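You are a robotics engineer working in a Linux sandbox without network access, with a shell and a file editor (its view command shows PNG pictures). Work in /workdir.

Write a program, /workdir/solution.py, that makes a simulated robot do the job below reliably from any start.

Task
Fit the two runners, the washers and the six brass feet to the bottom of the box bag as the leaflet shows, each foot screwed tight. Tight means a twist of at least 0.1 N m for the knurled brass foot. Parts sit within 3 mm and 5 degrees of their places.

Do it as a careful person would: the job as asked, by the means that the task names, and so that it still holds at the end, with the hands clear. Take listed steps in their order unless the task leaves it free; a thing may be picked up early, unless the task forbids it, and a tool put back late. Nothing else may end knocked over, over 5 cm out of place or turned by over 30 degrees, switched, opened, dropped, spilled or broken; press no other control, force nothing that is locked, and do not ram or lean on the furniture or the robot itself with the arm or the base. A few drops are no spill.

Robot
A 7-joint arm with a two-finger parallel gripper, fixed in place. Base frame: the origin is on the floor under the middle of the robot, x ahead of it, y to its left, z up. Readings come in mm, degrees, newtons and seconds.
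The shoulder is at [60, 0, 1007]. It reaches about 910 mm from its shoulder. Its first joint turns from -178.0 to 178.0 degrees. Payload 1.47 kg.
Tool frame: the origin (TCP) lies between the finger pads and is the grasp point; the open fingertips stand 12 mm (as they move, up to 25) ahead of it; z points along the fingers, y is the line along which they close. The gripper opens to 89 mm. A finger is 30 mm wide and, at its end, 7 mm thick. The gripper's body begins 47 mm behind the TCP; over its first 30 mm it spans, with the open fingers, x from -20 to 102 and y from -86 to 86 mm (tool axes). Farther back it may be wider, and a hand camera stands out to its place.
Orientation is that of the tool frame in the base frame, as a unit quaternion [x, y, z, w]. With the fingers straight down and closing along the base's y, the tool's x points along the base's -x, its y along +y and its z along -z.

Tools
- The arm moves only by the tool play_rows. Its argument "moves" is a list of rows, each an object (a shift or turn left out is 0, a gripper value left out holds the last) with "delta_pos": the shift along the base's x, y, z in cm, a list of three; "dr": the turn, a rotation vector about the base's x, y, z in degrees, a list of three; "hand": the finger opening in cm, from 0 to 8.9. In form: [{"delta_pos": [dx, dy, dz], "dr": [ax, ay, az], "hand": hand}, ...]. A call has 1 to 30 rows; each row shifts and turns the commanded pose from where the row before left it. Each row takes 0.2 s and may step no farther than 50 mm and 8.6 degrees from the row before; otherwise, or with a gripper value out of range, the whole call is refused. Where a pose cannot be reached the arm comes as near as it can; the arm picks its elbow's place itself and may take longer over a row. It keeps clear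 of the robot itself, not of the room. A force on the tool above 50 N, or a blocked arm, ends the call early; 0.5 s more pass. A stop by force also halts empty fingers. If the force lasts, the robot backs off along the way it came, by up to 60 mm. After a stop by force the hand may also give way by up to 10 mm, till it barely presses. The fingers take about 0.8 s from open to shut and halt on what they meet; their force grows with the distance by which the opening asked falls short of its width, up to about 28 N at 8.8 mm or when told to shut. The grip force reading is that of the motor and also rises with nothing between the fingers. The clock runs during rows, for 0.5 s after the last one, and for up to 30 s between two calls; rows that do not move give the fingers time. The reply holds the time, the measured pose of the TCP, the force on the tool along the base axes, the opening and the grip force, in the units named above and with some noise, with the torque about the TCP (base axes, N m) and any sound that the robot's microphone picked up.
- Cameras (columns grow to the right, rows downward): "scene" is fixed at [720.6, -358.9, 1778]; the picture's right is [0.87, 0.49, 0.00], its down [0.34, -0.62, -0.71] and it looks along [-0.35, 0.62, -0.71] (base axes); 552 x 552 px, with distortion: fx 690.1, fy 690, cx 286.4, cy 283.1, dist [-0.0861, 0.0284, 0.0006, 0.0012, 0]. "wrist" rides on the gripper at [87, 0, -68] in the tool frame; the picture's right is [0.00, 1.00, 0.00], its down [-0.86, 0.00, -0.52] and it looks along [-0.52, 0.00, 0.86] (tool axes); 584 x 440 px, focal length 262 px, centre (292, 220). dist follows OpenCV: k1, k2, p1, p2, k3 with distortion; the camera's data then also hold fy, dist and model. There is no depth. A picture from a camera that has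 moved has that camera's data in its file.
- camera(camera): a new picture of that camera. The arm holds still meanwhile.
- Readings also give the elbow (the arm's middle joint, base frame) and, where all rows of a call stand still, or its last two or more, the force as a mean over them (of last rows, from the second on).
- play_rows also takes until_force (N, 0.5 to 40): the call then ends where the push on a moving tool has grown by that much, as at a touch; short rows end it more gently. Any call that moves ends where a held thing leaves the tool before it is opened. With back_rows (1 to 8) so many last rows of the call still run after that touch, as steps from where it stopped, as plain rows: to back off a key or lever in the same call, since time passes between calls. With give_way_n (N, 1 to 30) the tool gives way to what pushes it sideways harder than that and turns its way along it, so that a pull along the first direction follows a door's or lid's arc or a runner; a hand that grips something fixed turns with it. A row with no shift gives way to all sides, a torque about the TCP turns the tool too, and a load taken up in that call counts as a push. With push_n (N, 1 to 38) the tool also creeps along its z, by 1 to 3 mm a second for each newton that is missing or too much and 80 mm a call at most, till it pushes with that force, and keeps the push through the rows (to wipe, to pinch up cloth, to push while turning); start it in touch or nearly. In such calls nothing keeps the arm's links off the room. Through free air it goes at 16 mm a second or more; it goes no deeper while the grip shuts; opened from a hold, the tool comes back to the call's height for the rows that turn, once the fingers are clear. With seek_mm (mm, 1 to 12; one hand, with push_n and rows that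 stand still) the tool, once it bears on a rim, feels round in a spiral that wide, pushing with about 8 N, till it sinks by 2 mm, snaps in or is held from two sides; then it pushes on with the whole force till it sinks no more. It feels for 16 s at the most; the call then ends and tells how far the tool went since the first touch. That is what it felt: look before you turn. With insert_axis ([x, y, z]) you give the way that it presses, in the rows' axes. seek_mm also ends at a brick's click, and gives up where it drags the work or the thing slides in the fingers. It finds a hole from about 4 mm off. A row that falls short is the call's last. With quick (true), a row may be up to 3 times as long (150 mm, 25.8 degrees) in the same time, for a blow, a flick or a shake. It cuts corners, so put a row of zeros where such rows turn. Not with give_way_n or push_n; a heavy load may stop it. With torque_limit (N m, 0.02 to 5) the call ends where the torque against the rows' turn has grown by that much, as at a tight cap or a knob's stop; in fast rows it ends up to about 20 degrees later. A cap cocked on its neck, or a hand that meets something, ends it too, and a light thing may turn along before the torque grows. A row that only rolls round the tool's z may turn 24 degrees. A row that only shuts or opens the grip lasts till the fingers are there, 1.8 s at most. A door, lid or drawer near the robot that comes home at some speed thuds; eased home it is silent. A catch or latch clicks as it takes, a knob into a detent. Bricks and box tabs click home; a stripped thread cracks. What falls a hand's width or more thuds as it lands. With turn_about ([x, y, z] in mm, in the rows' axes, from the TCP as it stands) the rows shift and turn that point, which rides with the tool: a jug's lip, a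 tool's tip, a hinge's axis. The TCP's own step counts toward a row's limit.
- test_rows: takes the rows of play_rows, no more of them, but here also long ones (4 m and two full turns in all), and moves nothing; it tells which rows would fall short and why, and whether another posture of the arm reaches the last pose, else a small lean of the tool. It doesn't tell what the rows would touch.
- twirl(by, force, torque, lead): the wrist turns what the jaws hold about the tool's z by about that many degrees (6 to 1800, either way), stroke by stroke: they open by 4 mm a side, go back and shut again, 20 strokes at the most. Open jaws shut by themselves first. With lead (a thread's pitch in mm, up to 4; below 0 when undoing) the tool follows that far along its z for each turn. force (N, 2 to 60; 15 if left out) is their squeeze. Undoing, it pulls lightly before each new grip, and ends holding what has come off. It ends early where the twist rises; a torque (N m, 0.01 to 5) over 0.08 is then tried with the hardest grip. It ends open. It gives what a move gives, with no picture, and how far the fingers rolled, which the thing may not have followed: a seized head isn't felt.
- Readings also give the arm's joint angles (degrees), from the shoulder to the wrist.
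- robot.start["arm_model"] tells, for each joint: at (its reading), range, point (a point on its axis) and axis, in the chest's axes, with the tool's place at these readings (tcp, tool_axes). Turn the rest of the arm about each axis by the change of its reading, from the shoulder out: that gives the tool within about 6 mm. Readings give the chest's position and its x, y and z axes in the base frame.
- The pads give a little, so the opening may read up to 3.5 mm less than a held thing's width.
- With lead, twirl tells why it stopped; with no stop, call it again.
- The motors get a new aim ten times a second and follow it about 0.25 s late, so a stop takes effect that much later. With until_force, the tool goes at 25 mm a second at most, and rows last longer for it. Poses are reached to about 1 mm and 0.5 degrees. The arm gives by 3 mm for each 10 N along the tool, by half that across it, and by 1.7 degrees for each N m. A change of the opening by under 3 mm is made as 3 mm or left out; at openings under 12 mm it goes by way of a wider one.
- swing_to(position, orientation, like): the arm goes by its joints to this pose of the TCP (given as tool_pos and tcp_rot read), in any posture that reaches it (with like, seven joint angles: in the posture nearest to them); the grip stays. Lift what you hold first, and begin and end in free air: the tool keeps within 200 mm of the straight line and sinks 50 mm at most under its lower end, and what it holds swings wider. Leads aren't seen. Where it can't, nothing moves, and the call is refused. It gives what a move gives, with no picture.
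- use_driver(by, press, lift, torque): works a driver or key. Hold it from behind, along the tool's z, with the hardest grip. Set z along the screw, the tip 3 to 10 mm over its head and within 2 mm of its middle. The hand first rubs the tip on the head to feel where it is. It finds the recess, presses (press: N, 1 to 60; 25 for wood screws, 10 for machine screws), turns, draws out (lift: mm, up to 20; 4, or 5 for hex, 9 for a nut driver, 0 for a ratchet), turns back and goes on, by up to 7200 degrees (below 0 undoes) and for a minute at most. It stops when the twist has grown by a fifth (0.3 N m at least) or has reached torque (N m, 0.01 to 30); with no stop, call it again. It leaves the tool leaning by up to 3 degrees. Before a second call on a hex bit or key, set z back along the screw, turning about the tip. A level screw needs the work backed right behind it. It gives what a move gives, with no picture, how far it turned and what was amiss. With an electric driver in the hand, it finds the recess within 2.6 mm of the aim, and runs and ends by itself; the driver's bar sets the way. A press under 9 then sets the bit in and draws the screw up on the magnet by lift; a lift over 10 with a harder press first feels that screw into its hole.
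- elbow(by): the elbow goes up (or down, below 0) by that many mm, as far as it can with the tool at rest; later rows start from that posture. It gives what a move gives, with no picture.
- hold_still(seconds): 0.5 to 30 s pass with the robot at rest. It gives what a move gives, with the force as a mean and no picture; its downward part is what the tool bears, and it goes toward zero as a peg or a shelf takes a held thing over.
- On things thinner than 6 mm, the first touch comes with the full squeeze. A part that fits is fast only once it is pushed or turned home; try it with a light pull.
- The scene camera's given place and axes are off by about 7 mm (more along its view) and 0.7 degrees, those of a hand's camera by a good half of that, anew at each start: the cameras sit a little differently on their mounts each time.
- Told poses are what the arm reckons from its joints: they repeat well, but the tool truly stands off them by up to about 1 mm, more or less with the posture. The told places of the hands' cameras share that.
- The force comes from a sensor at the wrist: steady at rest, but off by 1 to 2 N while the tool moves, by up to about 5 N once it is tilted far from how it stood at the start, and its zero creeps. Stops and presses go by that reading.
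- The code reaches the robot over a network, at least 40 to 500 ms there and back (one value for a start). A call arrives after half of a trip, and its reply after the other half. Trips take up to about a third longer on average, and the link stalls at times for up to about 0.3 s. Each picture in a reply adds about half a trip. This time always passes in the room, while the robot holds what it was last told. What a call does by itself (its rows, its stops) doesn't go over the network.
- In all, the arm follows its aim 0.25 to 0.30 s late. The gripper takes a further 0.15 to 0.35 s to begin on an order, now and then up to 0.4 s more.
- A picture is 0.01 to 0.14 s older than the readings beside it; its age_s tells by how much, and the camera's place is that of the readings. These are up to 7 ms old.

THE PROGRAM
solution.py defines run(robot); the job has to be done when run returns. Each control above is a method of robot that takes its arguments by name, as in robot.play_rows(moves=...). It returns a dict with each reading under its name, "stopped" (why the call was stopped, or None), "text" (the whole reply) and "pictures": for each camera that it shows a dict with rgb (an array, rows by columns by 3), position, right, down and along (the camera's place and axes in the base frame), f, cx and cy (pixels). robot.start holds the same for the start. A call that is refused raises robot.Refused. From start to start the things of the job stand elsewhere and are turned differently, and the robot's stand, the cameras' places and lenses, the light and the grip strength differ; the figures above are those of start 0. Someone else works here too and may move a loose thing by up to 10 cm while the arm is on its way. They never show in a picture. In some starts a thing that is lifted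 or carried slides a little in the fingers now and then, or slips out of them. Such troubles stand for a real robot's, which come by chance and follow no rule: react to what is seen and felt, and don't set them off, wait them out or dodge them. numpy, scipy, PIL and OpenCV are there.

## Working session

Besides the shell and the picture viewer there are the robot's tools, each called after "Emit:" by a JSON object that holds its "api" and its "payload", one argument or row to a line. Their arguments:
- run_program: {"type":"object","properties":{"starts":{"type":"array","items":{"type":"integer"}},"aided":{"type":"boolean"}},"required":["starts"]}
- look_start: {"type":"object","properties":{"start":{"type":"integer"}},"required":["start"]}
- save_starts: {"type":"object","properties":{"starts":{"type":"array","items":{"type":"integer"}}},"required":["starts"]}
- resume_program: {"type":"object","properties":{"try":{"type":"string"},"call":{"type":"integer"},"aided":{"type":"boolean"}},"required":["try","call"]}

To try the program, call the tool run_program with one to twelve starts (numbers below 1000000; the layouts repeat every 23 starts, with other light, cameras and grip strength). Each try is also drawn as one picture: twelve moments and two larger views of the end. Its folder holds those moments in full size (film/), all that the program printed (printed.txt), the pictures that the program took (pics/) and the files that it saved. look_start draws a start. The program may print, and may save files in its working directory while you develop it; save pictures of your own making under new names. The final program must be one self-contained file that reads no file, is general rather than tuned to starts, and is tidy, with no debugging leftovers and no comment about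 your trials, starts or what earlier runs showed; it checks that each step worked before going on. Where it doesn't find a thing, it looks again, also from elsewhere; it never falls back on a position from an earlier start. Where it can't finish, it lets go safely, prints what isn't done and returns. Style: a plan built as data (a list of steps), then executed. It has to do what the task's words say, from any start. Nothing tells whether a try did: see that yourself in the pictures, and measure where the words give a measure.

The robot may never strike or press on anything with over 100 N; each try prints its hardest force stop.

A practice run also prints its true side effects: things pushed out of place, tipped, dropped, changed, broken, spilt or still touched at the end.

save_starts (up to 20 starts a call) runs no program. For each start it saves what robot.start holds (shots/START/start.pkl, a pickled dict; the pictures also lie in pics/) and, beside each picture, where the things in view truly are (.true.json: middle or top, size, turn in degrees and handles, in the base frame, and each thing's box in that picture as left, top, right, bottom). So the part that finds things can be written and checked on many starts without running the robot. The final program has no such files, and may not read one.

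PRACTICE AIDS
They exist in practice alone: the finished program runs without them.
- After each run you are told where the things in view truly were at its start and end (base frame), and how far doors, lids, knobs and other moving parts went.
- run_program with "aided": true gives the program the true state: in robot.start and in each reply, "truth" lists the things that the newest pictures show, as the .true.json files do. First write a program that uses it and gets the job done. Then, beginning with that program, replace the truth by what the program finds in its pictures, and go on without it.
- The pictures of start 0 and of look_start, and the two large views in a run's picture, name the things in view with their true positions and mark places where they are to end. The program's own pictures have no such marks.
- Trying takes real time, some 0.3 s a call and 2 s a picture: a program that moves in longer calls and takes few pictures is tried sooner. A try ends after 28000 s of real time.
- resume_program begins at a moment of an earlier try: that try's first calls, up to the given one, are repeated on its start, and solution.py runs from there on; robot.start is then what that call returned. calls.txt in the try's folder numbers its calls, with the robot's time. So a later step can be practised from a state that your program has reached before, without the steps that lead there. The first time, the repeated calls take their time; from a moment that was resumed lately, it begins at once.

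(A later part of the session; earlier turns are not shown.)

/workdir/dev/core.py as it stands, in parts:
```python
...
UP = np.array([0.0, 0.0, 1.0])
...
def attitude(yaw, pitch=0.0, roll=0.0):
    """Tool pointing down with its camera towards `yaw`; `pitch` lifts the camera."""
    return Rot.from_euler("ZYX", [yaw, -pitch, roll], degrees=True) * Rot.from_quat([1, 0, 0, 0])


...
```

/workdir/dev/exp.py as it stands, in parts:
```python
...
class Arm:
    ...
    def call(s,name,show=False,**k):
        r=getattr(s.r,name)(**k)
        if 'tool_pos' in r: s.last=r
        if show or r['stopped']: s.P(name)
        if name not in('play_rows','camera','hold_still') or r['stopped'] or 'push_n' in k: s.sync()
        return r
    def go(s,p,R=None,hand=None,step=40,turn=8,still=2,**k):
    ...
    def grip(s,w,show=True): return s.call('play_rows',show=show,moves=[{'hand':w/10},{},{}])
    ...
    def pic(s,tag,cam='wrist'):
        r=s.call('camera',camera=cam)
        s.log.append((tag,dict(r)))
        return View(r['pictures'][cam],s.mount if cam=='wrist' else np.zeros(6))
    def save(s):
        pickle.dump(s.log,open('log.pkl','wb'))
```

Emit:
{"api": "resume_program", "payload": {
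  "try": "007_start2",
  "call": 72
}}

```text
start 2: the program ran to its end; ended at 265 s after 15 calls; force stops 1, the hardest at 50 N; side effects: none; picture: runs/008_start2/film.png
truly, at the start (base frame, mm): tan leather runner middle [453.0, 206.0, 759.0], turned -103.0 degrees; tan leather runner middle [507.0, 193.0, 759.0], turned -103.0 degrees; black washer middle [526.0, 369.0, 758.0], turned -80.0 degrees; black washer middle [585.0, 379.0, 758.0], turned -80.0 degrees; black washer middle [644.0, 390.0, 758.0], turned -80.0 degrees; black washer middle [549.0, -20.0, 758.0], turned -90.0 degrees; black washer middle [609.0, -20.0, 758.0], turned -90.0 degrees; black washer middle [669.0, -20.0, 758.0], turned -90.0 degrees; knurled brass foot middle [702.0, 400.0, 747.0], turned 27.0 degrees; knurled brass foot middle [793.0, 361.0, 747.0], turned 52.0 degrees; knurled brass foot middle [481.0, -102.0, 747.0], turned -20.0 degrees; knurled brass foot middle [533.0, 52.0, 747.0], turned -130.0 degrees; knurled brass foot middle [550.0, -134.0, 747.0], turned -46.0 degrees; runner rest middle [480.0, 200.0, 747.0], turned -103.0 degrees; red tint bottle middle [484.0, -194.0, 782.0], turned -94.0 degrees; upturned box bag middle [651.0, 175.0, 816.0], turned -90.0 degrees
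truly, at the end (base frame, mm): tan leather runner middle [453.0, 206.0, 759.0], turned -103.0 degrees; tan leather runner middle [691.0, 174.0, 867.0], turned -90.0 degrees; black washer middle [526.0, 369.0, 758.0], turned -80.0 degrees; black washer middle [585.0, 379.0, 758.0], turned -80.0 degrees; black washer middle [644.0, 390.0, 758.0], turned -80.0 degrees; black washer middle [690.0, 90.0, 873.0], turned -125.0 degrees; black washer middle [609.0, -20.0, 758.0], turned -90.0 degrees; black washer middle [669.0, -20.0, 758.0], turned -90.0 degrees; knurled brass foot middle [702.0, 400.0, 747.0], turned 27.0 degrees; knurled brass foot middle [793.0, 361.0, 747.0], turned 52.0 degrees; knurled brass foot middle [760.0, 152.0, 747.0], turned -67.0 degrees; knurled brass foot middle [691.0, 89.0, 882.0], turned -15.0 degrees; knurled brass foot middle [550.0, -134.0, 747.0], turned -46.0 degrees; upturned box bag middle [651.0, 174.0, 816.0], turned -90.0 degrees; leaflet middle [902.0, 74.0, 873.0], turned -87.0 degrees; fittings board middle [610.0, -47.0, 751.0], turned -90.0 degrees
{'stopped': 'the twist at the wrist rose to the torque asked for', 't': 247.3, 'tool_pos': [690.9, 89.1, 900.0], 'tcp_rot': [0.996, -0.087, 0.002, -0.003], 'ft_force': [0.2, 0.1, 0.0], 'mean force': [0.31, 0.25, 0.01], 'wrist_torque': [-0.01, 0.03, -0.01], 'grip_width': 28.2, 'finger_force': 0.0, 'joint angles': [7.2, 36.1, 1.0, 77.4, -0.3, 66.2, 18.1], 'stops so far': '1, the hardest at 50 N', 'fingers rolled': 20.0, 'strokes': 2}
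play_rows 249.2 [690.9, 89.1, 900.0] F [1.1, 0.1, 0.2] T [0.06, -0.01, -0.02] g 17.9 28.1 J7 18.2 ['mean force: [0.28, 0.16, 0.06]', 'stops so far: 1, the hardest at 50 N']
play_rows 250.6 [691.0, 89.1, 900.0] F [0.3, 0.1, 0.1] T [0.0, 0.08, 0.16] g 17.9 28.6 J7 20.6 ['mean force: [0.51, 0.19, 0.0]', 'stops so far: 1, the hardest at 50 N']
play_rows 252.1 [691.0, 89.1, 900.0] F [-0.3, -0.1, 0.8] T [-0.09, 0.1, 0.14] g 17.9 28.1 J7 23.5 ['mean force: [0.42, 0.16, 0.11]', 'stops so far: 1, the hardest at 50 N']
play_rows 253.5 [690.9, 89.0, 900.0] F [1.1, 0.6, 0.1] T [-0.17, 0.07, 0.17] g 17.9 27.7 J7 26.3 ['mean force: [0.22, 0.04, 0.24]', 'stops so far: 1, the hardest at 50 N']
play_rows 254.9 [690.9, 89.0, 899.9] F [-0.2, 0.0, 0.4] T [-0.01, 0.07, 0.18] g 17.9 27.8 J7 29.1 ['mean force: [0.13, 0.15, 0.23]', 'stops so far: 1, the hardest at 50 N']
play_rows 256.3 [690.9, 89.0, 899.9] F [0.2, 0.1, 0.0] T [0.0, 0.0, 0.14] g 17.9 27.6 J7 32.0 ['mean force: [-0.03, -0.06, 0.17]', 'stops so far: 1, the hardest at 50 N']
play_rows 257.7 [690.9, 89.0, 899.9] F [0.1, 0.3, 0.1] T [-0.09, 0.08, 0.05] g 18.2 27.9 J7 34.9 ['mean force: [0.23, 0.02, 0.16]', 'stops so far: 1, the hardest at 50 N']
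play_rows 259.1 [690.9, 88.9, 899.9] F [0.5, 0.4, 0.2] T [-0.03, 0.11, 0.05] g 18.2 28.2 J7 37.9 ['mean force: [0.39, 0.55, 0.37]', 'stops so far: 1, the hardest at 50 N']
play_rows 260.6 [690.9, 88.8, 899.9] F [0.3, 0.0, 0.1] T [-0.01, 0.03, 0.04] g 18.2 27.9 J7 40.5 ['mean force: [0.29, -0.01, 0.18]', 'stops so far: 1, the hardest at 50 N']
play_rows 262.1 [690.9, 88.8, 899.9] F [0.5, 0.3, 0.1] T [0.0, 0.08, -0.05] g 18.2 27.5 J7 39.2 ['mean force: [0.43, 0.34, 0.23]', 'stops so far: 1, the hardest at 50 N']
play_rows 263.5 [691.0, 88.9, 899.9] F [0.3, 0.2, 0.2] T [-0.01, 0.05, -0.03] g 18.2 27.6 J7 37.2 ['mean force: [0.46, 0.16, 0.26]', 'stops so far: 1, the hardest at 50 N']
play_rows 265.3 [691.0, 88.8, 899.9] F [0.4, 0.1, 0.3] T [-0.01, 0.05, -0.01] g 30.4 0.1 J7 37.2 ['mean force: [0.44, 0.16, 0.21]', 'stops so far: 1, the hardest at 50 N']
```

```bash
cd /workdir; head -5 runs/008_start2/printed.txt | cut -c1-520; tail -16 runs/008_start2/calls.txt | head -5
```

```text
twirl 226.0 [691.0, 88.7, 900.0] F [0.2, 0.3, 0.4] T [-0.04, 0.03, -0.01] g 28.2 0.1 J7 159.9 ['mean force: [0.26, 0.19, 0.28]', 'stops so far: 1, the hardest at 50 N', 'fingers rolled: 1080.0', 'strokes: 7']
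{'stopped': None, 't': 226.0, 'tool_pos': [691.0, 88.7, 900.0], 'tcp_rot': [-0.163, 0.987, 0.002, 0.003], 'ft_force': [0.2, 0.3, 0.4], 'mean force': [0.26, 0.19, 0.28], 'wrist_torque': [-0.04, 0.03, -0.01], 'grip_width': 28.2, 'finger_force': 0.1, 'joint angles': [25.6, 38.5, -25.4, 77.2, 17.0, 67.5, 159.9], 'stops so far': '1, the hardest at 50 N', 'fingers rolled': 1080.0, 'strokes': 7}
twirl 247.3 [690.9, 89.1, 900.0] F [0.2, 0.1, 0.0] T [-0.01, 0.03, -0.01] g 28.2 0.0 J7 18.1 ['mean force: [0.31, 0.25, 0.01]', 'stops so far: 1, the hardest at 50 N', 'fingers rolled: 20.0', 'strokes: 2', 'stopped: the twist at the wrist rose to the torque asked for']
{'stopped': 'the twist at the wrist rose to the torque asked for', 't': 247.3, 'tool_pos': [690.9, 89.1, 900.0], 'tcp_rot': [0.996, -0.087, 0.002, -0.003], 'ft_force': [0.2, 0.1, 0.0], 'mean force': [0.31, 0.25, 0.01], 'wrist_torque': [-0.01, 0.03, -0.01], 'grip_width': 28.2, 'finger_force': 0.0, 'joint angles': [7.2, 36.1, 1.0, 77.4, -0.3, 66.2, 18.1], 'stops so far': '1, the hardest at 50 N', 'fingers rolled': 20.0, 'strokes': 2}
play_rows 249.2 [690.9, 89.1, 900.0] F [1.1, 0.1, 0.2] T [0.06, -0.01, -0.02] g 17.9 28.1 J7 18.2 ['mean force: [0.28, 0.16, 0.06]', 'stops so far: 1, the hardest at 50 N']
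72 155.2 s camera
73 226.0 s twirl
74 247.3 s twirl
75 247.4 s camera
76 249.2 s play_rows
```

```bash
cd /workdir; cat dev/core.py dev/vis.py dev/exp.py > solution.py; cat >> solution.py <<'E'
def run(robot):
    a=Arm(robot); a.mount=np.array([-0.1,-1.8,-3.2,-0.38,-0.03,-0.31])
    def T():
        l=a.last; t=l['truth']; t=t['things'] if isinstance(t,dict) else t
        f=[(x['name'][:5],x['yaw'],x['centre'][2]) for x in t if x['centre'][2]>870 and ('foot' in x['name'] or 'washer' in x['name'])]
        print(l['t'],'z',l['tool_pos'][2],'J7',l['joint angles'][6],'Tz',l['wrist_torque'][2],'Fz',l['ft_force'][2],'g',l['grip_width'],f,l['stopped'],[k for k in l if 'sound' in k or 'hear' in k])
    try:
        a.pic('x'); T()
        for k in range(4):
            a.call('play_rows',moves=[{'dr':[0,0,20]}]*15); a.grip(0,False); T()
            for i in range(5):
                a.call('play_rows',moves=[{'dr':[0,0,-20],'delta_pos':[0,0,-.08/18]}]*3+[{}],torque_limit=0.08); T()
                if a.last['stopped']: break
            if a.last['stopped']: break
            a.grip(27,False)
        for i in range(24):
            a.call('play_rows',moves=[{'dr':[0,0,-2]},{},{}]); T()
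        a.grip(30,False); T()
    finally: a.save()
E
```

```text
(no output)
```

Emit:
{"api": "resume_program", "payload": {
  "try": "007_start2",
  "call": 72,
  "aided": true
}}

```text
start 2: the program ran to its end; ended at 244 s after 56 calls; force stops 0; side effects: none; picture: runs/009_start2/film.png
truly, at the start (base frame, mm): tan leather runner middle [453.0, 206.0, 759.0], turned -103.0 degrees; tan leather runner middle [507.0, 193.0, 759.0], turned -103.0 degrees; black washer middle [526.0, 369.0, 758.0], turned -80.0 degrees; black washer middle [585.0, 379.0, 758.0], turned -80.0 degrees; black washer middle [644.0, 390.0, 758.0], turned -80.0 degrees; black washer middle [549.0, -20.0, 758.0], turned -90.0 degrees; black washer middle [609.0, -20.0, 758.0], turned -90.0 degrees; black washer middle [669.0, -20.0, 758.0], turned -90.0 degrees; knurled brass foot middle [702.0, 400.0, 747.0], turned 27.0 degrees; knurled brass foot middle [793.0, 361.0, 747.0], turned 52.0 degrees; knurled brass foot middle [481.0, -102.0, 747.0], turned -20.0 degrees; knurled brass foot middle [533.0, 52.0, 747.0], turned -130.0 degrees; knurled brass foot middle [550.0, -134.0, 747.0], turned -46.0 degrees; runner rest middle [480.0, 200.0, 747.0], turned -103.0 degrees; red tint bottle middle [484.0, -194.0, 782.0], turned -94.0 degrees; upturned box bag middle [651.0, 175.0, 816.0], turned -90.0 degrees
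truly, at the end (base frame, mm): tan leather runner middle [453.0, 206.0, 759.0], turned -103.0 degrees; tan leather runner middle [692.0, 174.0, 867.0], turned -90.0 degrees; black washer middle [526.0, 369.0, 758.0], turned -80.0 degrees; black washer middle [585.0, 379.0, 758.0], turned -80.0 degrees; black washer middle [644.0, 390.0, 758.0], turned -80.0 degrees; black washer middle [692.0, 89.0, 873.0], turned -95.0 degrees; black washer middle [609.0, -20.0, 758.0], turned -90.0 degrees; black washer middle [669.0, -20.0, 758.0], turned -90.0 degrees; knurled brass foot middle [702.0, 400.0, 747.0], turned 27.0 degrees; knurled brass foot middle [793.0, 361.0, 747.0], turned 52.0 degrees; knurled brass foot middle [691.0, 89.0, 882.0], turned -55.0 degrees; knurled brass foot middle [533.0, 52.0, 747.0], turned -130.0 degrees; knurled brass foot middle [550.0, -134.0, 747.0], turned -46.0 degrees; upturned box bag middle [652.0, 174.0, 816.0], turned -90.0 degrees; leaflet middle [902.0, 74.0, 873.0], turned -87.0 degrees; fittings board middle [610.0, -47.0, 751.0], turned -90.0 degrees
knurl', -13.0, 882.0)] None []
215.3 z 901.8 J7 65.7 Tz 0.04 Fz 0.7 g 18.2 [('black', -95.0, 873.0), ('knurl', -13.0, 882.0)] None []
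216.5 z 901.8 J7 67.7 Tz 0.02 Fz 4.1 g 18.2 [('black', -95.0, 873.0), ('knurl', -15.0, 882.0)] None []
217.7 z 901.8 J7 69.5 Tz 0.02 Fz 3.8 g 18.2 [('black', -95.0, 873.0), ('knurl', -16.0, 882.0)] None []
218.9 z 901.7 J7 71.3 Tz 0.02 Fz 1.7 g 18.2 [('black', -95.0, 873.0), ('knurl', -17.0, 882.0)] None []
220.1 z 901.7 J7 73.1 Tz 0.01 Fz 3.5 g 18.2 [('black', -95.0, 873.0), ('knurl', -19.0, 882.0)] None []
221.3 z 901.7 J7 75.2 Tz 0.02 Fz 3.5 g 18.2 [('black', -95.0, 873.0), ('knurl', -21.0, 882.0)] None []
222.6 z 901.6 J7 77.1 Tz 0.01 Fz 2.9 g 18.2 [('black', -95.0, 873.0), ('knurl', -23.0, 882.0)] None []
223.8 z 901.6 J7 79.0 Tz 0.02 Fz 2.8 g 18.2 [('black', -95.0, 873.0), ('knurl', -25.0, 882.0)] None []
225.0 z 901.6 J7 80.8 Tz 0.0 Fz 3.6 g 18.2 [('black', -95.0, 873.0), ('knurl', -27.0, 881.0)] None []
226.2 z 901.6 J7 82.6 Tz 0.01 Fz 2.7 g 18.2 [('black', -95.0, 873.0), ('knurl', -29.0, 881.0)] None []
227.4 z 901.6 J7 84.4 Tz 0.0 Fz 2.3 g 18.2 [('black', -95.0, 873.0), ('knurl', -31.0, 881.0)] None []
228.7 z 901.6 J7 86.4 Tz -0.01 Fz 4.3 g 18.2 [('black', -95.0, 873.0), ('knurl', -33.0, 881.0)] None []
229.9 z 901.6 J7 88.0 Tz 0.0 Fz 2.7 g 18.2 [('black', -95.0, 873.0), ('knurl', -35.0, 881.0)] None []
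231.1 z 901.5 J7 90.3 Tz 0.0 Fz 2.9 g 18.2 [('black', -95.0, 873.0), ('knurl', -37.0, 881.0)] None []
232.3 z 901.5 J7 92.2 Tz 0.0 Fz 2.8 g 18.2 [('black', -95.0, 873.0), ('knurl', -39.0, 881.0)] None []
233.5 z 901.5 J7 94.0 Tz 0.02 Fz 2.9 g 18.2 [('black', -95.0, 873.0), ('knurl', -41.0, 881.0)] None []
234.7 z 901.5 J7 95.7 Tz 0.0 Fz 3.0 g 18.2 [('black', -95.0, 873.0), ('knurl', -43.0, 881.0)] None []
235.9 z 901.5 J7 97.5 Tz 0.01 Fz 3.0 g 18.2 [('black', -95.0, 873.0), ('knurl', -45.0, 881.0)] None []
237.2 z 901.5 J7 99.5 Tz 0.0 Fz 4.5 g 18.2 [('black', -95.0, 873.0), ('knurl', -47.0, 881.0)] None []
238.4 z 901.5 J7 101.5 Tz 0.0 Fz 4.7 g 18.2 [('black', -95.0, 873.0), ('knurl', -49.0, 881.0)] None []
239.6 z 901.5 J7 103.3 Tz 0.0 Fz 4.3 g 18.2 [('black', -95.0, 873.0), ('knurl', -51.0, 881.0)] None []
240.8 z 901.5 J7 105.1 Tz 0.01 Fz 3.1 g 18.2 [('black', -95.0, 873.0), ('knurl', -53.0, 881.0)] None []
242.0 z 901.5 J7 107.0 Tz 0.0 Fz 3.0 g 18.2 [('black', -95.0, 873.0), ('knurl', -55.0, 881.0)] None []
243.6 z 900.6 J7 107.0 Tz -0.01 Fz 0.0 g 30.4 [('black', -95.0, 873.0), ('knurl', -55.0, 882.0)] None []
```

```bash
cd /workdir; head -24 runs/009_start2/printed.txt | cut -c1-150
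```

```text
155.2 z 902.0 J7 160.2 Tz 0.0 Fz 0.1 g 28.5 [('black', -94.0, 873.0), ('knurl', 8.0, 884.0)] None []
160.8 z 901.8 J7 -121.2 Tz 0.0 Fz 0.3 g 18.2 [('black', -94.0, 873.0), ('knurl', 8.0, 884.0)] None []
162.2 z 901.6 J7 -64.7 Tz -0.02 Fz 0.0 g 18.2 [('black', -94.0, 873.0), ('knurl', -53.0, 884.0)] None []
163.6 z 901.5 J7 -8.7 Tz -0.02 Fz 0.1 g 18.2 [('black', -94.0, 873.0), ('knurl', -112.0, 884.0)] None []
165.8 z 901.3 J7 47.9 Tz -0.01 Fz 0.1 g 18.2 [('black', -94.0, 873.0), ('knurl', -173.0, 884.0)] None []
168.0 z 901.8 J7 103.9 Tz -0.02 Fz -0.4 g 18.2 [('black', -94.0, 874.0), ('knurl', 127.0, 884.0)] None []
169.4 z 901.7 J7 159.7 Tz -0.02 Fz -0.6 g 18.2 [('black', -94.0, 874.0), ('knurl', 67.0, 884.0)] None []
177.2 z 902.3 J7 -121.6 Tz 0.0 Fz 0.4 g 17.9 [('black', -94.0, 873.0), ('knurl', 67.0, 883.0)] None []
178.7 z 902.1 J7 -65.3 Tz -0.02 Fz 0.3 g 17.9 [('black', -94.0, 873.0), ('knurl', 7.0, 883.0)] None []
180.1 z 902.0 J7 -8.6 Tz -0.01 Fz 0.2 g 17.9 [('black', -94.0, 873.0), ('knurl', -53.0, 883.0)] None []
181.5 z 901.8 J7 47.5 Tz 0.0 Fz 0.2 g 17.9 [('black', -94.0, 873.0), ('knurl', -113.0, 883.0)] None []
182.9 z 901.8 J7 103.6 Tz 0.01 Fz 0.2 g 17.9 [('black', -94.0, 873.0), ('knurl', -173.0, 883.0)] None []
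184.8 z 901.6 J7 159.4 Tz 0.0 Fz 0.2 g 17.9 [('black', -94.0, 873.0), ('knurl', 127.0, 883.0)] None []
191.6 z 902.3 J7 -122.0 Tz 0.0 Fz 0.1 g 18.2 [('black', -94.0, 873.0), ('knurl', 127.0, 883.0)] None []
193.0 z 902.2 J7 -65.4 Tz 0.0 Fz 0.3 g 18.2 [('black', -94.0, 873.0), ('knurl', 67.0, 883.0)] None []
194.4 z 902.0 J7 -8.7 Tz 0.01 Fz 0.2 g 18.2 [('black', -94.0, 873.0), ('knurl', 6.0, 882.0)] None []
195.8 z 901.9 J7 47.4 Tz -0.02 Fz 0.3 g 18.2 [('black', -94.0, 873.0), ('knurl', -53.0, 882.0)] None []
197.7 z 901.6 J7 103.3 Tz -0.01 Fz 0.3 g 18.2 [('black', -94.0, 873.0), ('knurl', -113.0, 882.0)] None []
199.1 z 901.5 J7 159.4 Tz -0.02 Fz 0.4 g 18.2 [('black', -94.0, 873.0), ('knurl', -173.0, 882.0)] None []
206.0 z 901.4 J7 -121.3 Tz 0.0 Fz 0.5 g 18.2 [('black', -94.0, 873.0), ('knurl', -173.0, 882.0)] None []
208.2 z 901.3 J7 -64.8 Tz -0.02 Fz 0.2 g 18.2 [('black', -94.0, 873.0), ('knurl', 127.0, 882.0)] None []
209.6 z 901.2 J7 -8.6 Tz -0.02 Fz -2.3 g 18.2 [('black', -94.0, 873.0), ('knurl', 67.0, 882.0)] None []
211.0 z 901.3 J7 47.9 Tz 0.02 Fz -3.2 g 18.2 [('black', -94.0, 873.0), ('knurl', 7.0, 882.0)] None []
play_rows 212.1 [692.2, 88.2, 901.8] F [0.4, -0.4, 0.2] T [-0.05, 0.06, -0.06] g 17.9 27.6 J7 62.2 ['stops so far: 1, the hardest at 50 N', 'stopped i
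```

```bash
cd /workdir; sed -n 24,28p runs/009_start2/printed.txt | cut -c1-500; grep -il "crack\|sound" runs/00[789]*/printed.txt runs/00[789]*/calls.txt; tail -32 runs/009_start2/calls.txt | head -8
```

```text
play_rows 212.1 [692.2, 88.2, 901.8] F [0.4, -0.4, 0.2] T [-0.05, 0.06, -0.06] g 17.9 27.6 J7 62.2 ['stops so far: 1, the hardest at 50 N', 'stopped in row 3: the torque grew by the amount asked; the commanded pose is now the measured one']
212.1 z 901.8 J7 62.2 Tz -0.06 Fz 0.2 g 17.9 [('black', -94.0, 873.0), ('knurl', -12.0, 882.0)] stopped in row 3: the torque grew by the amount asked; the commanded pose is now the measured one []
213.3 z 901.9 J7 64.0 Tz 0.14 Fz 0.0 g 17.9 [('black', -95.0, 873.0), ('knurl', -13.0, 882.0)] None []
215.3 z 901.8 J7 65.7 Tz 0.04 Fz 0.7 g 18.2 [('black', -95.0, 873.0), ('knurl', -13.0, 882.0)] None []
216.5 z 901.8 J7 67.7 Tz 0.02 Fz 4.1 g 18.2 [('black', -95.0, 873.0), ('knurl', -15.0, 882.0)] None []
97 200.7 s play_rows
98 204.3 s play_rows
99 206.0 s play_rows
100 208.2 s play_rows
101 209.6 s play_rows
102 211.0 s play_rows
103 212.1 s play_rows
104 213.3 s play_rows
```

```bash
cd /workdir; cat dev/core.py dev/vis.py dev/exp.py > solution.py; cat >> solution.py <<'E'
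def run(robot):
    a=Arm(robot); a.mount=np.array([-0.1,-1.8,-3.2,-0.38,-0.03,-0.31])
    def T(tag=''):
        l=a.last; t=l['truth']; t=t['things'] if isinstance(t,dict) else t
        f=[(int(x['yaw']),x['foot_top_z']) for x in t if x['centre'][2]>870 and ('foot' in x['name'] or 'washer' in x['name'])]
        print(tag,l['t'],'z',l['tool_pos'][2],'J7',l['joint angles'][6],'Tz',l['wrist_torque'][2],'Fz',l['ft_force'][2],'g',l['grip_width'],f,l['stopped'] or '',[(k,l[k]) for k in l if k not in robot.start and k!='mean force'])
    a.pic('x'); T()
    a.grip(0,False); T('grip')
    for i in range(4):
        a.call('play_rows',moves=[{'delta_pos':[0,0,.12]},{},{}]); T('pull')
    a.call('play_rows',moves=[{'delta_pos':[0,0,-.48]},{},{}]); T('back')
    for i in range(8):
        a.call('play_rows',moves=[{'dr':[0,0,2]},{}]); T('undo')
    a.grip(30,False); T()
E
```

```text
(no output)
```

Emit:
{"api": "resume_program", "payload": {
  "try": "009_start2",
  "call": 128,
  "aided": true
}}

```text
start 2: the program ran to its end; ended at 261 s after 16 calls; force stops 0; side effects: none; picture: runs/010_start2/film.png
truly, at the start (base frame, mm): tan leather runner middle [453.0, 206.0, 759.0], turned -103.0 degrees; tan leather runner middle [507.0, 193.0, 759.0], turned -103.0 degrees; black washer middle [526.0, 369.0, 758.0], turned -80.0 degrees; black washer middle [585.0, 379.0, 758.0], turned -80.0 degrees; black washer middle [644.0, 390.0, 758.0], turned -80.0 degrees; black washer middle [549.0, -20.0, 758.0], turned -90.0 degrees; black washer middle [609.0, -20.0, 758.0], turned -90.0 degrees; black washer middle [669.0, -20.0, 758.0], turned -90.0 degrees; knurled brass foot middle [702.0, 400.0, 747.0], turned 27.0 degrees; knurled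 brass foot middle [793.0, 361.0, 747.0], turned 52.0 degrees; knurled brass foot middle [481.0, -102.0, 747.0], turned -20.0 degrees; knurled brass foot middle [533.0, 52.0, 747.0], turned -130.0 degrees; knurled brass foot middle [550.0, -134.0, 747.0], turned -46.0 degrees; runner rest middle [480.0, 200.0, 747.0], turned -103.0 degrees; red tint bottle middle [484.0, -194.0, 782.0], turned -94.0 degrees; upturned box bag middle [651.0, 175.0, 816.0], turned -90.0 degrees
truly, at the end (base frame, mm): tan leather runner middle [453.0, 206.0, 759.0], turned -103.0 degrees; tan leather runner middle [692.0, 174.0, 867.0], turned -90.0 degrees; black washer middle [526.0, 369.0, 758.0], turned -80.0 degrees; black washer middle [585.0, 379.0, 758.0], turned -80.0 degrees; black washer middle [644.0, 390.0, 758.0], turned -80.0 degrees; black washer middle [692.0, 89.0, 873.0], turned -95.0 degrees; black washer middle [609.0, -20.0, 758.0], turned -90.0 degrees; black washer middle [669.0, -20.0, 758.0], turned -90.0 degrees; knurled brass foot middle [702.0, 400.0, 747.0], turned 27.0 degrees; knurled brass foot middle [793.0, 361.0, 747.0], turned 52.0 degrees; knurled brass foot middle [760.0, 152.0, 747.0], turned -67.0 degrees; knurled brass foot middle [692.0, 89.0, 882.0], turned -55.0 degrees; knurled brass foot middle [533.0, 52.0, 747.0], turned -130.0 degrees; knurled brass foot middle [550.0, -134.0, 747.0], turned -46.0 degrees; upturned box bag middle [652.0, 174.0, 816.0], turned -90.0 degrees; leaflet middle [902.0, 74.0, 873.0], turned -87.0 degrees
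 243.6 z 900.7 J7 107.0 Tz -0.01 Fz 0.0 g 30.4 [(-95, [871.0, 875.0]), (-55, [875.0, 888.0])]  []
grip 245.3 z 900.8 J7 107.0 Tz 0.04 Fz 0.2 g 18.2 [(-95, [871.0, 875.0]), (-55, [875.0, 888.0])]  []
pull 246.6 z 900.8 J7 107.0 Tz 0.05 Fz -1.6 g 18.2 [(-95, [871.0, 875.0]), (-55, [875.0, 888.0])]  []
pull 247.8 z 900.8 J7 107.0 Tz 0.02 Fz -4.7 g 18.2 [(-95, [871.0, 875.0]), (-55, [875.0, 888.0])]  []
pull 249.0 z 901.5 J7 107.1 Tz 0.01 Fz -6.4 g 18.2 [(-95, [872.0, 876.0]), (-55, [876.0, 889.0])]  []
pull 250.2 z 902.6 J7 107.0 Tz 0.02 Fz -7.9 g 18.2 [(-95, [872.0, 877.0]), (-55, [876.0, 890.0])]  []
back 251.4 z 900.6 J7 106.9 Tz 0.04 Fz 0.0 g 18.2 [(-95, [871.0, 875.0]), (-55, [875.0, 888.0])]  []
undo 252.4 z 900.6 J7 105.2 Tz -0.07 Fz -0.1 g 18.2 [(-95, [871.0, 875.0]), (-55, [875.0, 888.0])]  []
undo 253.4 z 900.6 J7 103.3 Tz -0.06 Fz 0.3 g 17.9 [(-95, [871.0, 875.0]), (-55, [875.0, 888.0])]  []
undo 254.5 z 900.8 J7 101.5 Tz -0.04 Fz 0.3 g 17.9 [(-95, [871.0, 875.0]), (-55, [875.0, 888.0])]  []
undo 255.5 z 900.8 J7 99.7 Tz -0.04 Fz 0.5 g 17.9 [(-95, [871.0, 875.0]), (-55, [875.0, 888.0])]  []
undo 256.5 z 900.6 J7 97.8 Tz -0.01 Fz 0.1 g 17.9 [(-95, [871.0, 875.0]), (-55, [875.0, 888.0])]  []
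undo 257.5 z 900.8 J7 96.1 Tz -0.08 Fz 0.3 g 17.9 [(-95, [871.0, 875.0]), (-55, [875.0, 888.0])]  []
undo 258.5 z 900.8 J7 94.4 Tz -0.11 Fz 0.2 g 17.9 [(-95, [871.0, 875.0]), (-55, [875.0, 888.0])]  []
undo 259.6 z 900.8 J7 92.5 Tz -0.11 Fz 0.2 g 17.9 [(-95, [871.0, 875.0]), (-55, [875.0, 888.0])]  []
 261.2 z 900.8 J7 92.0 Tz 0.0 Fz 0.3 g 30.1 [(-95, [871.0, 875.0]), (-55, [875.0, 888.0])]  []
```

Emit:
{"api": "resume_program", "payload": {
  "try": "008_start2",
  "call": 75,
  "aided": true
}}

```text
start 2: the program ran to its end; ended at 266 s after 16 calls; force stops 0; side effects: none; picture: runs/011_start2/film.png
truly, at the start (base frame, mm): tan leather runner middle [453.0, 206.0, 759.0], turned -103.0 degrees; tan leather runner middle [507.0, 193.0, 759.0], turned -103.0 degrees; black washer middle [526.0, 369.0, 758.0], turned -80.0 degrees; black washer middle [585.0, 379.0, 758.0], turned -80.0 degrees; black washer middle [644.0, 390.0, 758.0], turned -80.0 degrees; black washer middle [549.0, -20.0, 758.0], turned -90.0 degrees; black washer middle [609.0, -20.0, 758.0], turned -90.0 degrees; black washer middle [669.0, -20.0, 758.0], turned -90.0 degrees; knurled brass foot middle [702.0, 400.0, 747.0], turned 27.0 degrees; knurled brass foot middle [793.0, 361.0, 747.0], turned 52.0 degrees; knurled brass foot middle [481.0, -102.0, 747.0], turned -20.0 degrees; knurled brass foot middle [533.0, 52.0, 747.0], turned -130.0 degrees; knurled brass foot middle [550.0, -134.0, 747.0], turned -46.0 degrees; runner rest middle [480.0, 200.0, 747.0], turned -103.0 degrees; red tint bottle middle [484.0, -194.0, 782.0], turned -94.0 degrees; upturned box bag middle [651.0, 175.0, 816.0], turned -90.0 degrees
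truly, at the end (base frame, mm): tan leather runner middle [453.0, 206.0, 759.0], turned -103.0 degrees; tan leather runner middle [692.0, 174.0, 867.0], turned -90.0 degrees; black washer middle [526.0, 369.0, 758.0], turned -80.0 degrees; black washer middle [585.0, 379.0, 758.0], turned -80.0 degrees; black washer middle [644.0, 390.0, 758.0], turned -80.0 degrees; black washer middle [691.0, 89.0, 873.0], turned -124.0 degrees; black washer middle [609.0, -20.0, 758.0], turned -90.0 degrees; black washer middle [669.0, -20.0, 758.0], turned -90.0 degrees; knurled brass foot middle [702.0, 400.0, 747.0], turned 27.0 degrees; knurled brass foot middle [793.0, 361.0, 747.0], turned 52.0 degrees; knurled brass foot middle [760.0, 152.0, 747.0], turned -67.0 degrees; knurled brass foot middle [692.0, 89.0, 882.0], turned 4.0 degrees; knurled brass foot middle [550.0, -134.0, 747.0], turned -46.0 degrees; upturned box bag middle [652.0, 174.0, 816.0], turned -90.0 degrees; leaflet middle [902.0, 74.0, 873.0], turned -87.0 degrees; fittings board middle [610.0, -47.0, 751.0], turned -90.0 degrees
28.2 [(-124, [871.0, 875.0]), (-10, [875.0, 888.0])]  []
grip 249.3 z 900.3 J7 18.2 Tz 0.01 Fz 0.2 g 17.9 [(-124, [871.0, 875.0]), (-10, [875.0, 888.0])]  [("joints allow a turn about the tool's z of", [170.0, -210.0])]
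pull 250.6 z 900.3 J7 18.2 Tz -0.04 Fz -2.0 g 17.9 [(-125, [871.0, 875.0]), (-10, [875.0, 888.0])]  [("joints allow a turn about the tool's z of", [170.0, -210.0])]
pull 251.8 z 900.3 J7 18.2 Tz -0.02 Fz -4.8 g 17.9 [(-125, [871.0, 875.0]), (-10, [875.0, 888.0])]  [("joints allow a turn about the tool's z of", [170.0, -210.0])]
pull 253.0 z 901.5 J7 18.3 Tz -0.04 Fz -6.0 g 17.9 [(-125, [872.0, 876.0]), (-10, [876.0, 890.0])]  [("joints allow a turn about the tool's z of", [170.0, -210.0])]
pull 254.2 z 902.6 J7 18.3 Tz -0.01 Fz -7.1 g 17.9 [(-125, [873.0, 877.0]), (-10, [877.0, 891.0])]  [("joints allow a turn about the tool's z of", [170.0, -210.0])]
back 255.4 z 900.2 J7 18.1 Tz -0.01 Fz -2.1 g 17.9 [(-124, [871.0, 875.0]), (-10, [875.0, 888.0])]  [("joints allow a turn about the tool's z of", [170.0, -210.0])]
undo 256.4 z 900.2 J7 16.5 Tz -0.18 Fz -0.4 g 17.9 [(-124, [871.0, 875.0]), (-10, [875.0, 888.0])]  [("joints allow a turn about the tool's z of", [170.0, -210.0])]
undo 257.5 z 900.2 J7 14.5 Tz -0.15 Fz 0.3 g 17.9 [(-124, [871.0, 875.0]), (-8, [875.0, 888.0])]  [("joints allow a turn about the tool's z of", [180.0, -210.0])]
undo 258.5 z 900.2 J7 12.7 Tz -0.12 Fz 0.1 g 17.9 [(-124, [871.0, 875.0]), (-6, [875.0, 888.0])]  [("joints allow a turn about the tool's z of", [180.0, -200.0])]
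undo 259.5 z 900.2 J7 10.8 Tz -0.05 Fz 0.0 g 17.9 [(-124, [871.0, 875.0]), (-4, [875.0, 888.0])]  [("joints allow a turn about the tool's z of", [180.0, -200.0])]
undo 260.5 z 900.2 J7 9.0 Tz -0.05 Fz 0.1 g 17.9 [(-124, [871.0, 875.0]), (-2, [875.0, 888.0])]  [("joints allow a turn about the tool's z of", [180.0, -200.0])]
undo 261.5 z 900.2 J7 7.2 Tz -0.09 Fz 0.4 g 17.9 [(-124, [871.0, 875.0]), (0, [875.0, 888.0])]  [("joints allow a turn about the tool's z of", [180.0, -200.0])]
undo 262.5 z 900.2 J7 5.4 Tz -0.04 Fz 0.3 g 17.9 [(-124, [871.0, 875.0]), (2, [875.0, 888.0])]  [("joints allow a turn about the tool's z of", [190.0, -200.0])]
undo 263.8 z 900.2 J7 3.1 Tz 0.02 Fz 0.0 g 17.9 [(-124, [871.0, 875.0]), (4, [875.0, 888.0])]  [("joints allow a turn about the tool's z of", [190.0, -190.0])]
 265.6 z 900.2 J7 3.1 Tz -0.01 Fz 0.1 g 30.1 [(-124, [871.0, 875.0]), (4, [875.0, 888.0])]  [("joints allow a turn about the tool's z of", [190.0, -190.0])]
```

```bash
cd /workdir; cat dev/core.py dev/vis.py dev/exp.py > solution.py; cat >> solution.py <<'E'
def run(robot):
    a=Arm(robot)
    def T(tag=''):
        l=a.last; t=l['truth']; t=t['things'] if isinstance(t,dict) else t
        f=[(int(x['yaw']),x['foot_top_z'][0]) for x in t if x['centre'][2]>870 and ('foot' in x['name'] or 'washer' in x['name'])]
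        print(tag,'z',l['tool_pos'][2],'J7',l['joint angles'][6],'T',l['wrist_torque'],'Fz',l['ft_force'][2],'g',l['grip_width'],f,l['stopped'] or '',[(k,l[k]) for k in l if k not in robot.start and k!='mean force' and 'joints allow' not in k])
    a.pic('x'); T()
    for i in range(12):
        a.call('play_rows',moves=[{'dr':[0,0,-2]},{},{}]); T()
    a.grip(30,False); T()
    for tq in (0.12,0.15,0.2,0.3):
        a.call('twirl',by=120,lead=0.8,torque=tq); T(f'twirl {tq}')
    a.call('twirl',by=-60,lead=-0.8,force=60); T(f'undo')
E
```

```text
(no output)
```

Emit:
{"api": "resume_program", "payload": {
  "try": "009_start2",
  "call": 103,
  "aided": true
}}

```text
start 2: the program ran to its end; ended at 298 s after 19 calls; force stops 0; side effects: none; picture: runs/012_start2/film.png
truly, at the start (base frame, mm): tan leather runner middle [453.0, 206.0, 759.0], turned -103.0 degrees; tan leather runner middle [507.0, 193.0, 759.0], turned -103.0 degrees; black washer middle [526.0, 369.0, 758.0], turned -80.0 degrees; black washer middle [585.0, 379.0, 758.0], turned -80.0 degrees; black washer middle [644.0, 390.0, 758.0], turned -80.0 degrees; black washer middle [549.0, -20.0, 758.0], turned -90.0 degrees; black washer middle [609.0, -20.0, 758.0], turned -90.0 degrees; black washer middle [669.0, -20.0, 758.0], turned -90.0 degrees; knurled brass foot middle [702.0, 400.0, 747.0], turned 27.0 degrees; knurled brass foot middle [793.0, 361.0, 747.0], turned 52.0 degrees; knurled brass foot middle [481.0, -102.0, 747.0], turned -20.0 degrees; knurled brass foot middle [533.0, 52.0, 747.0], turned -130.0 degrees; knurled brass foot middle [550.0, -134.0, 747.0], turned -46.0 degrees; runner rest middle [480.0, 200.0, 747.0], turned -103.0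 degrees; red tint bottle middle [484.0, -194.0, 782.0], turned -94.0 degrees; upturned box bag middle [651.0, 175.0, 816.0], turned -90.0 degrees
truly, at the end (base frame, mm): tan leather runner middle [453.0, 206.0, 759.0], turned -103.0 degrees; tan leather runner middle [691.0, 174.0, 867.0], turned -90.0 degrees; black washer middle [526.0, 369.0, 758.0], turned -80.0 degrees; black washer middle [585.0, 379.0, 758.0], turned -80.0 degrees; black washer middle [644.0, 390.0, 758.0], turned -80.0 degrees; black washer middle [690.0, 89.0, 873.0], turned -95.0 degrees; black washer middle [609.0, -20.0, 758.0], turned -90.0 degrees; black washer middle [669.0, -20.0, 758.0], turned -90.0 degrees; knurled brass foot middle [702.0, 400.0, 747.0], turned 27.0 degrees; knurled brass foot middle [793.0, 361.0, 747.0], turned 52.0 degrees; knurled brass foot middle [760.0, 152.0, 747.0], turned -67.0 degrees; knurled brass foot middle [691.0, 89.0, 882.0], turned -27.0 degrees; knurled brass foot middle [533.0, 52.0, 747.0], turned -130.0 degrees; knurled brass foot middle [550.0, -134.0, 747.0], turned -46.0 degrees; upturned box bag middle [651.0, 174.0, 816.0], turned -90.0 degrees; leaflet middle [902.0, 74.0, 873.0], turned -87.0 degrees
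  []
 z 901.8 J7 69.8 T [0.0, 0.09, 0.02] Fz 3.8 g 18.2 [(-95, 871.0), (-17, 875.0)]  []
 z 901.9 J7 71.6 T [0.0, 0.07, 0.02] Fz 1.9 g 18.2 [(-95, 871.0), (-19, 875.0)]  []
 z 901.9 J7 73.5 T [-0.01, 0.19, 0.02] Fz 4.9 g 18.2 [(-95, 871.0), (-20, 875.0)]  []
 z 901.8 J7 75.3 T [-0.04, 0.21, 0.02] Fz 3.8 g 18.2 [(-95, 871.0), (-21, 875.0)]  []
 z 901.8 J7 77.4 T [-0.03, 0.07, -0.01] Fz 2.4 g 18.2 [(-95, 871.0), (-23, 875.0)]  []
 z 901.8 J7 79.2 T [0.02, -0.03, 0.0] Fz 4.7 g 18.2 [(-95, 871.0), (-25, 875.0)]  []
 z 901.8 J7 80.9 T [0.02, 0.11, -0.02] Fz 5.4 g 18.2 [(-95, 871.0), (-26, 875.0)]  []
 z 901.8 J7 82.8 T [0.01, 0.07, 0.01] Fz 2.9 g 18.2 [(-95, 871.0), (-28, 875.0)]  []
 z 901.7 J7 84.8 T [0.02, 0.04, 0.0] Fz 2.6 g 18.2 [(-95, 871.0), (-30, 875.0)]  []
 z 900.4 J7 84.9 T [-0.03, 0.06, 0.0] Fz 0.1 g 30.4 [(-95, 871.0), (-30, 875.0)]  []
twirl 242.6 [690.5, 89.6, 900.6] F [0.1, 0.4, 0.4] T [-0.05, 0.01, -0.01] g 28.2 0.1 J7 106.3 ['mean force: [0.25, 0.16, 0.39]', 'stops so far: 1, the hardest at 50 N', 'fingers rolled: 21.0', 'strokes: 2', 'stopped: the twist at the wrist rose to the torque asked for']
twirl 0.12 z 900.6 J7 106.3 T [-0.05, 0.01, -0.01] Fz 0.4 g 28.2 [(-95, 871.0), (-30, 875.0)] the twist at the wrist rose to the torque asked for [('fingers rolled', 21.0), ('strokes', 2)]
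twirl 254.2 [690.4, 89.5, 900.5] F [0.3, 0.2, 0.1] T [-0.03, 0.05, -0.01] g 28.2 0.0 J7 107.0 ['mean force: [0.14, 0.21, 0.12]', 'stops so far: 1, the hardest at 50 N', 'fingers rolled: 1.0', 'strokes: 2', 'stopped: the twist at the wrist rose to the torque asked for']
twirl 0.15 z 900.5 J7 107.0 T [-0.03, 0.05, -0.01] Fz 0.1 g 28.2 [(-95, 871.0), (-30, 875.0)] the twist at the wrist rose to the torque asked for [('fingers rolled', 1.0), ('strokes', 2)]
twirl 266.2 [690.3, 88.8, 900.5] F [0.4, 0.2, 0.1] T [-0.03, 0.04, -0.01] g 28.2 0.0 J7 110.0 ['mean force: [0.31, 0.21, 0.11]', 'stops so far: 1, the hardest at 50 N', 'fingers rolled: 1.0', 'strokes: 2', 'stopped: the twist at the wrist rose to the torque asked for']
twirl 0.2 z 900.5 J7 110.0 T [-0.03, 0.04, -0.01] Fz 0.1 g 28.2 [(-95, 871.0), (-30, 875.0)] the twist at the wrist rose to the torque asked for [('fingers rolled', 1.0), ('strokes', 2)]
twirl 0.3 z 900.7 J7 109.5 T [-0.05, 0.08, -0.01] Fz 0.1 g 28.2 [(-95, 871.0), (-31, 875.0)]  [('fingers rolled', 120.0), ('strokes', 2)]
undo z 900.6 J7 53.8 T [-0.05, 0.07, 0.0] Fz 0.3 g 27.2 [(-95, 871.0), (-27, 875.0)]  [('fingers rolled', -60.0), ('strokes', 2)]
```

```bash
cd /workdir; python3 - <<'E'
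s=open('runs/006_start2/solution.py').read()
s=s[s.index('def bag_blob'):]
s=s.replace("[(-190,0),(-190,190),(30,190),(30,0),(30,-250),(-190,-250)]","[(-170,0),(-170,190),(70,190),(120,0),(70,-250),(-170,-250)]").replace("; print(c,w,h,f)","; a.log.append(('frame',(c,f)))")
s=s.replace("    finally: a.save()","""        if abs(c[0]-452)<15 and abs(c[1]-175)<15:
            a.go(c-F*100+UP*1000,attitude(f,0))
            for yaw in range(-135,136,45):
                a.go(c-F*100+UP*1000,attitude(f+yaw,0),hand=30); a.pic('hand','scene')
    finally: a.save()""")
open('solution.py','w').write(open('dev/core.py').read()+open('dev/exp.py').read()+s)
E
```

```text
(no output)
```

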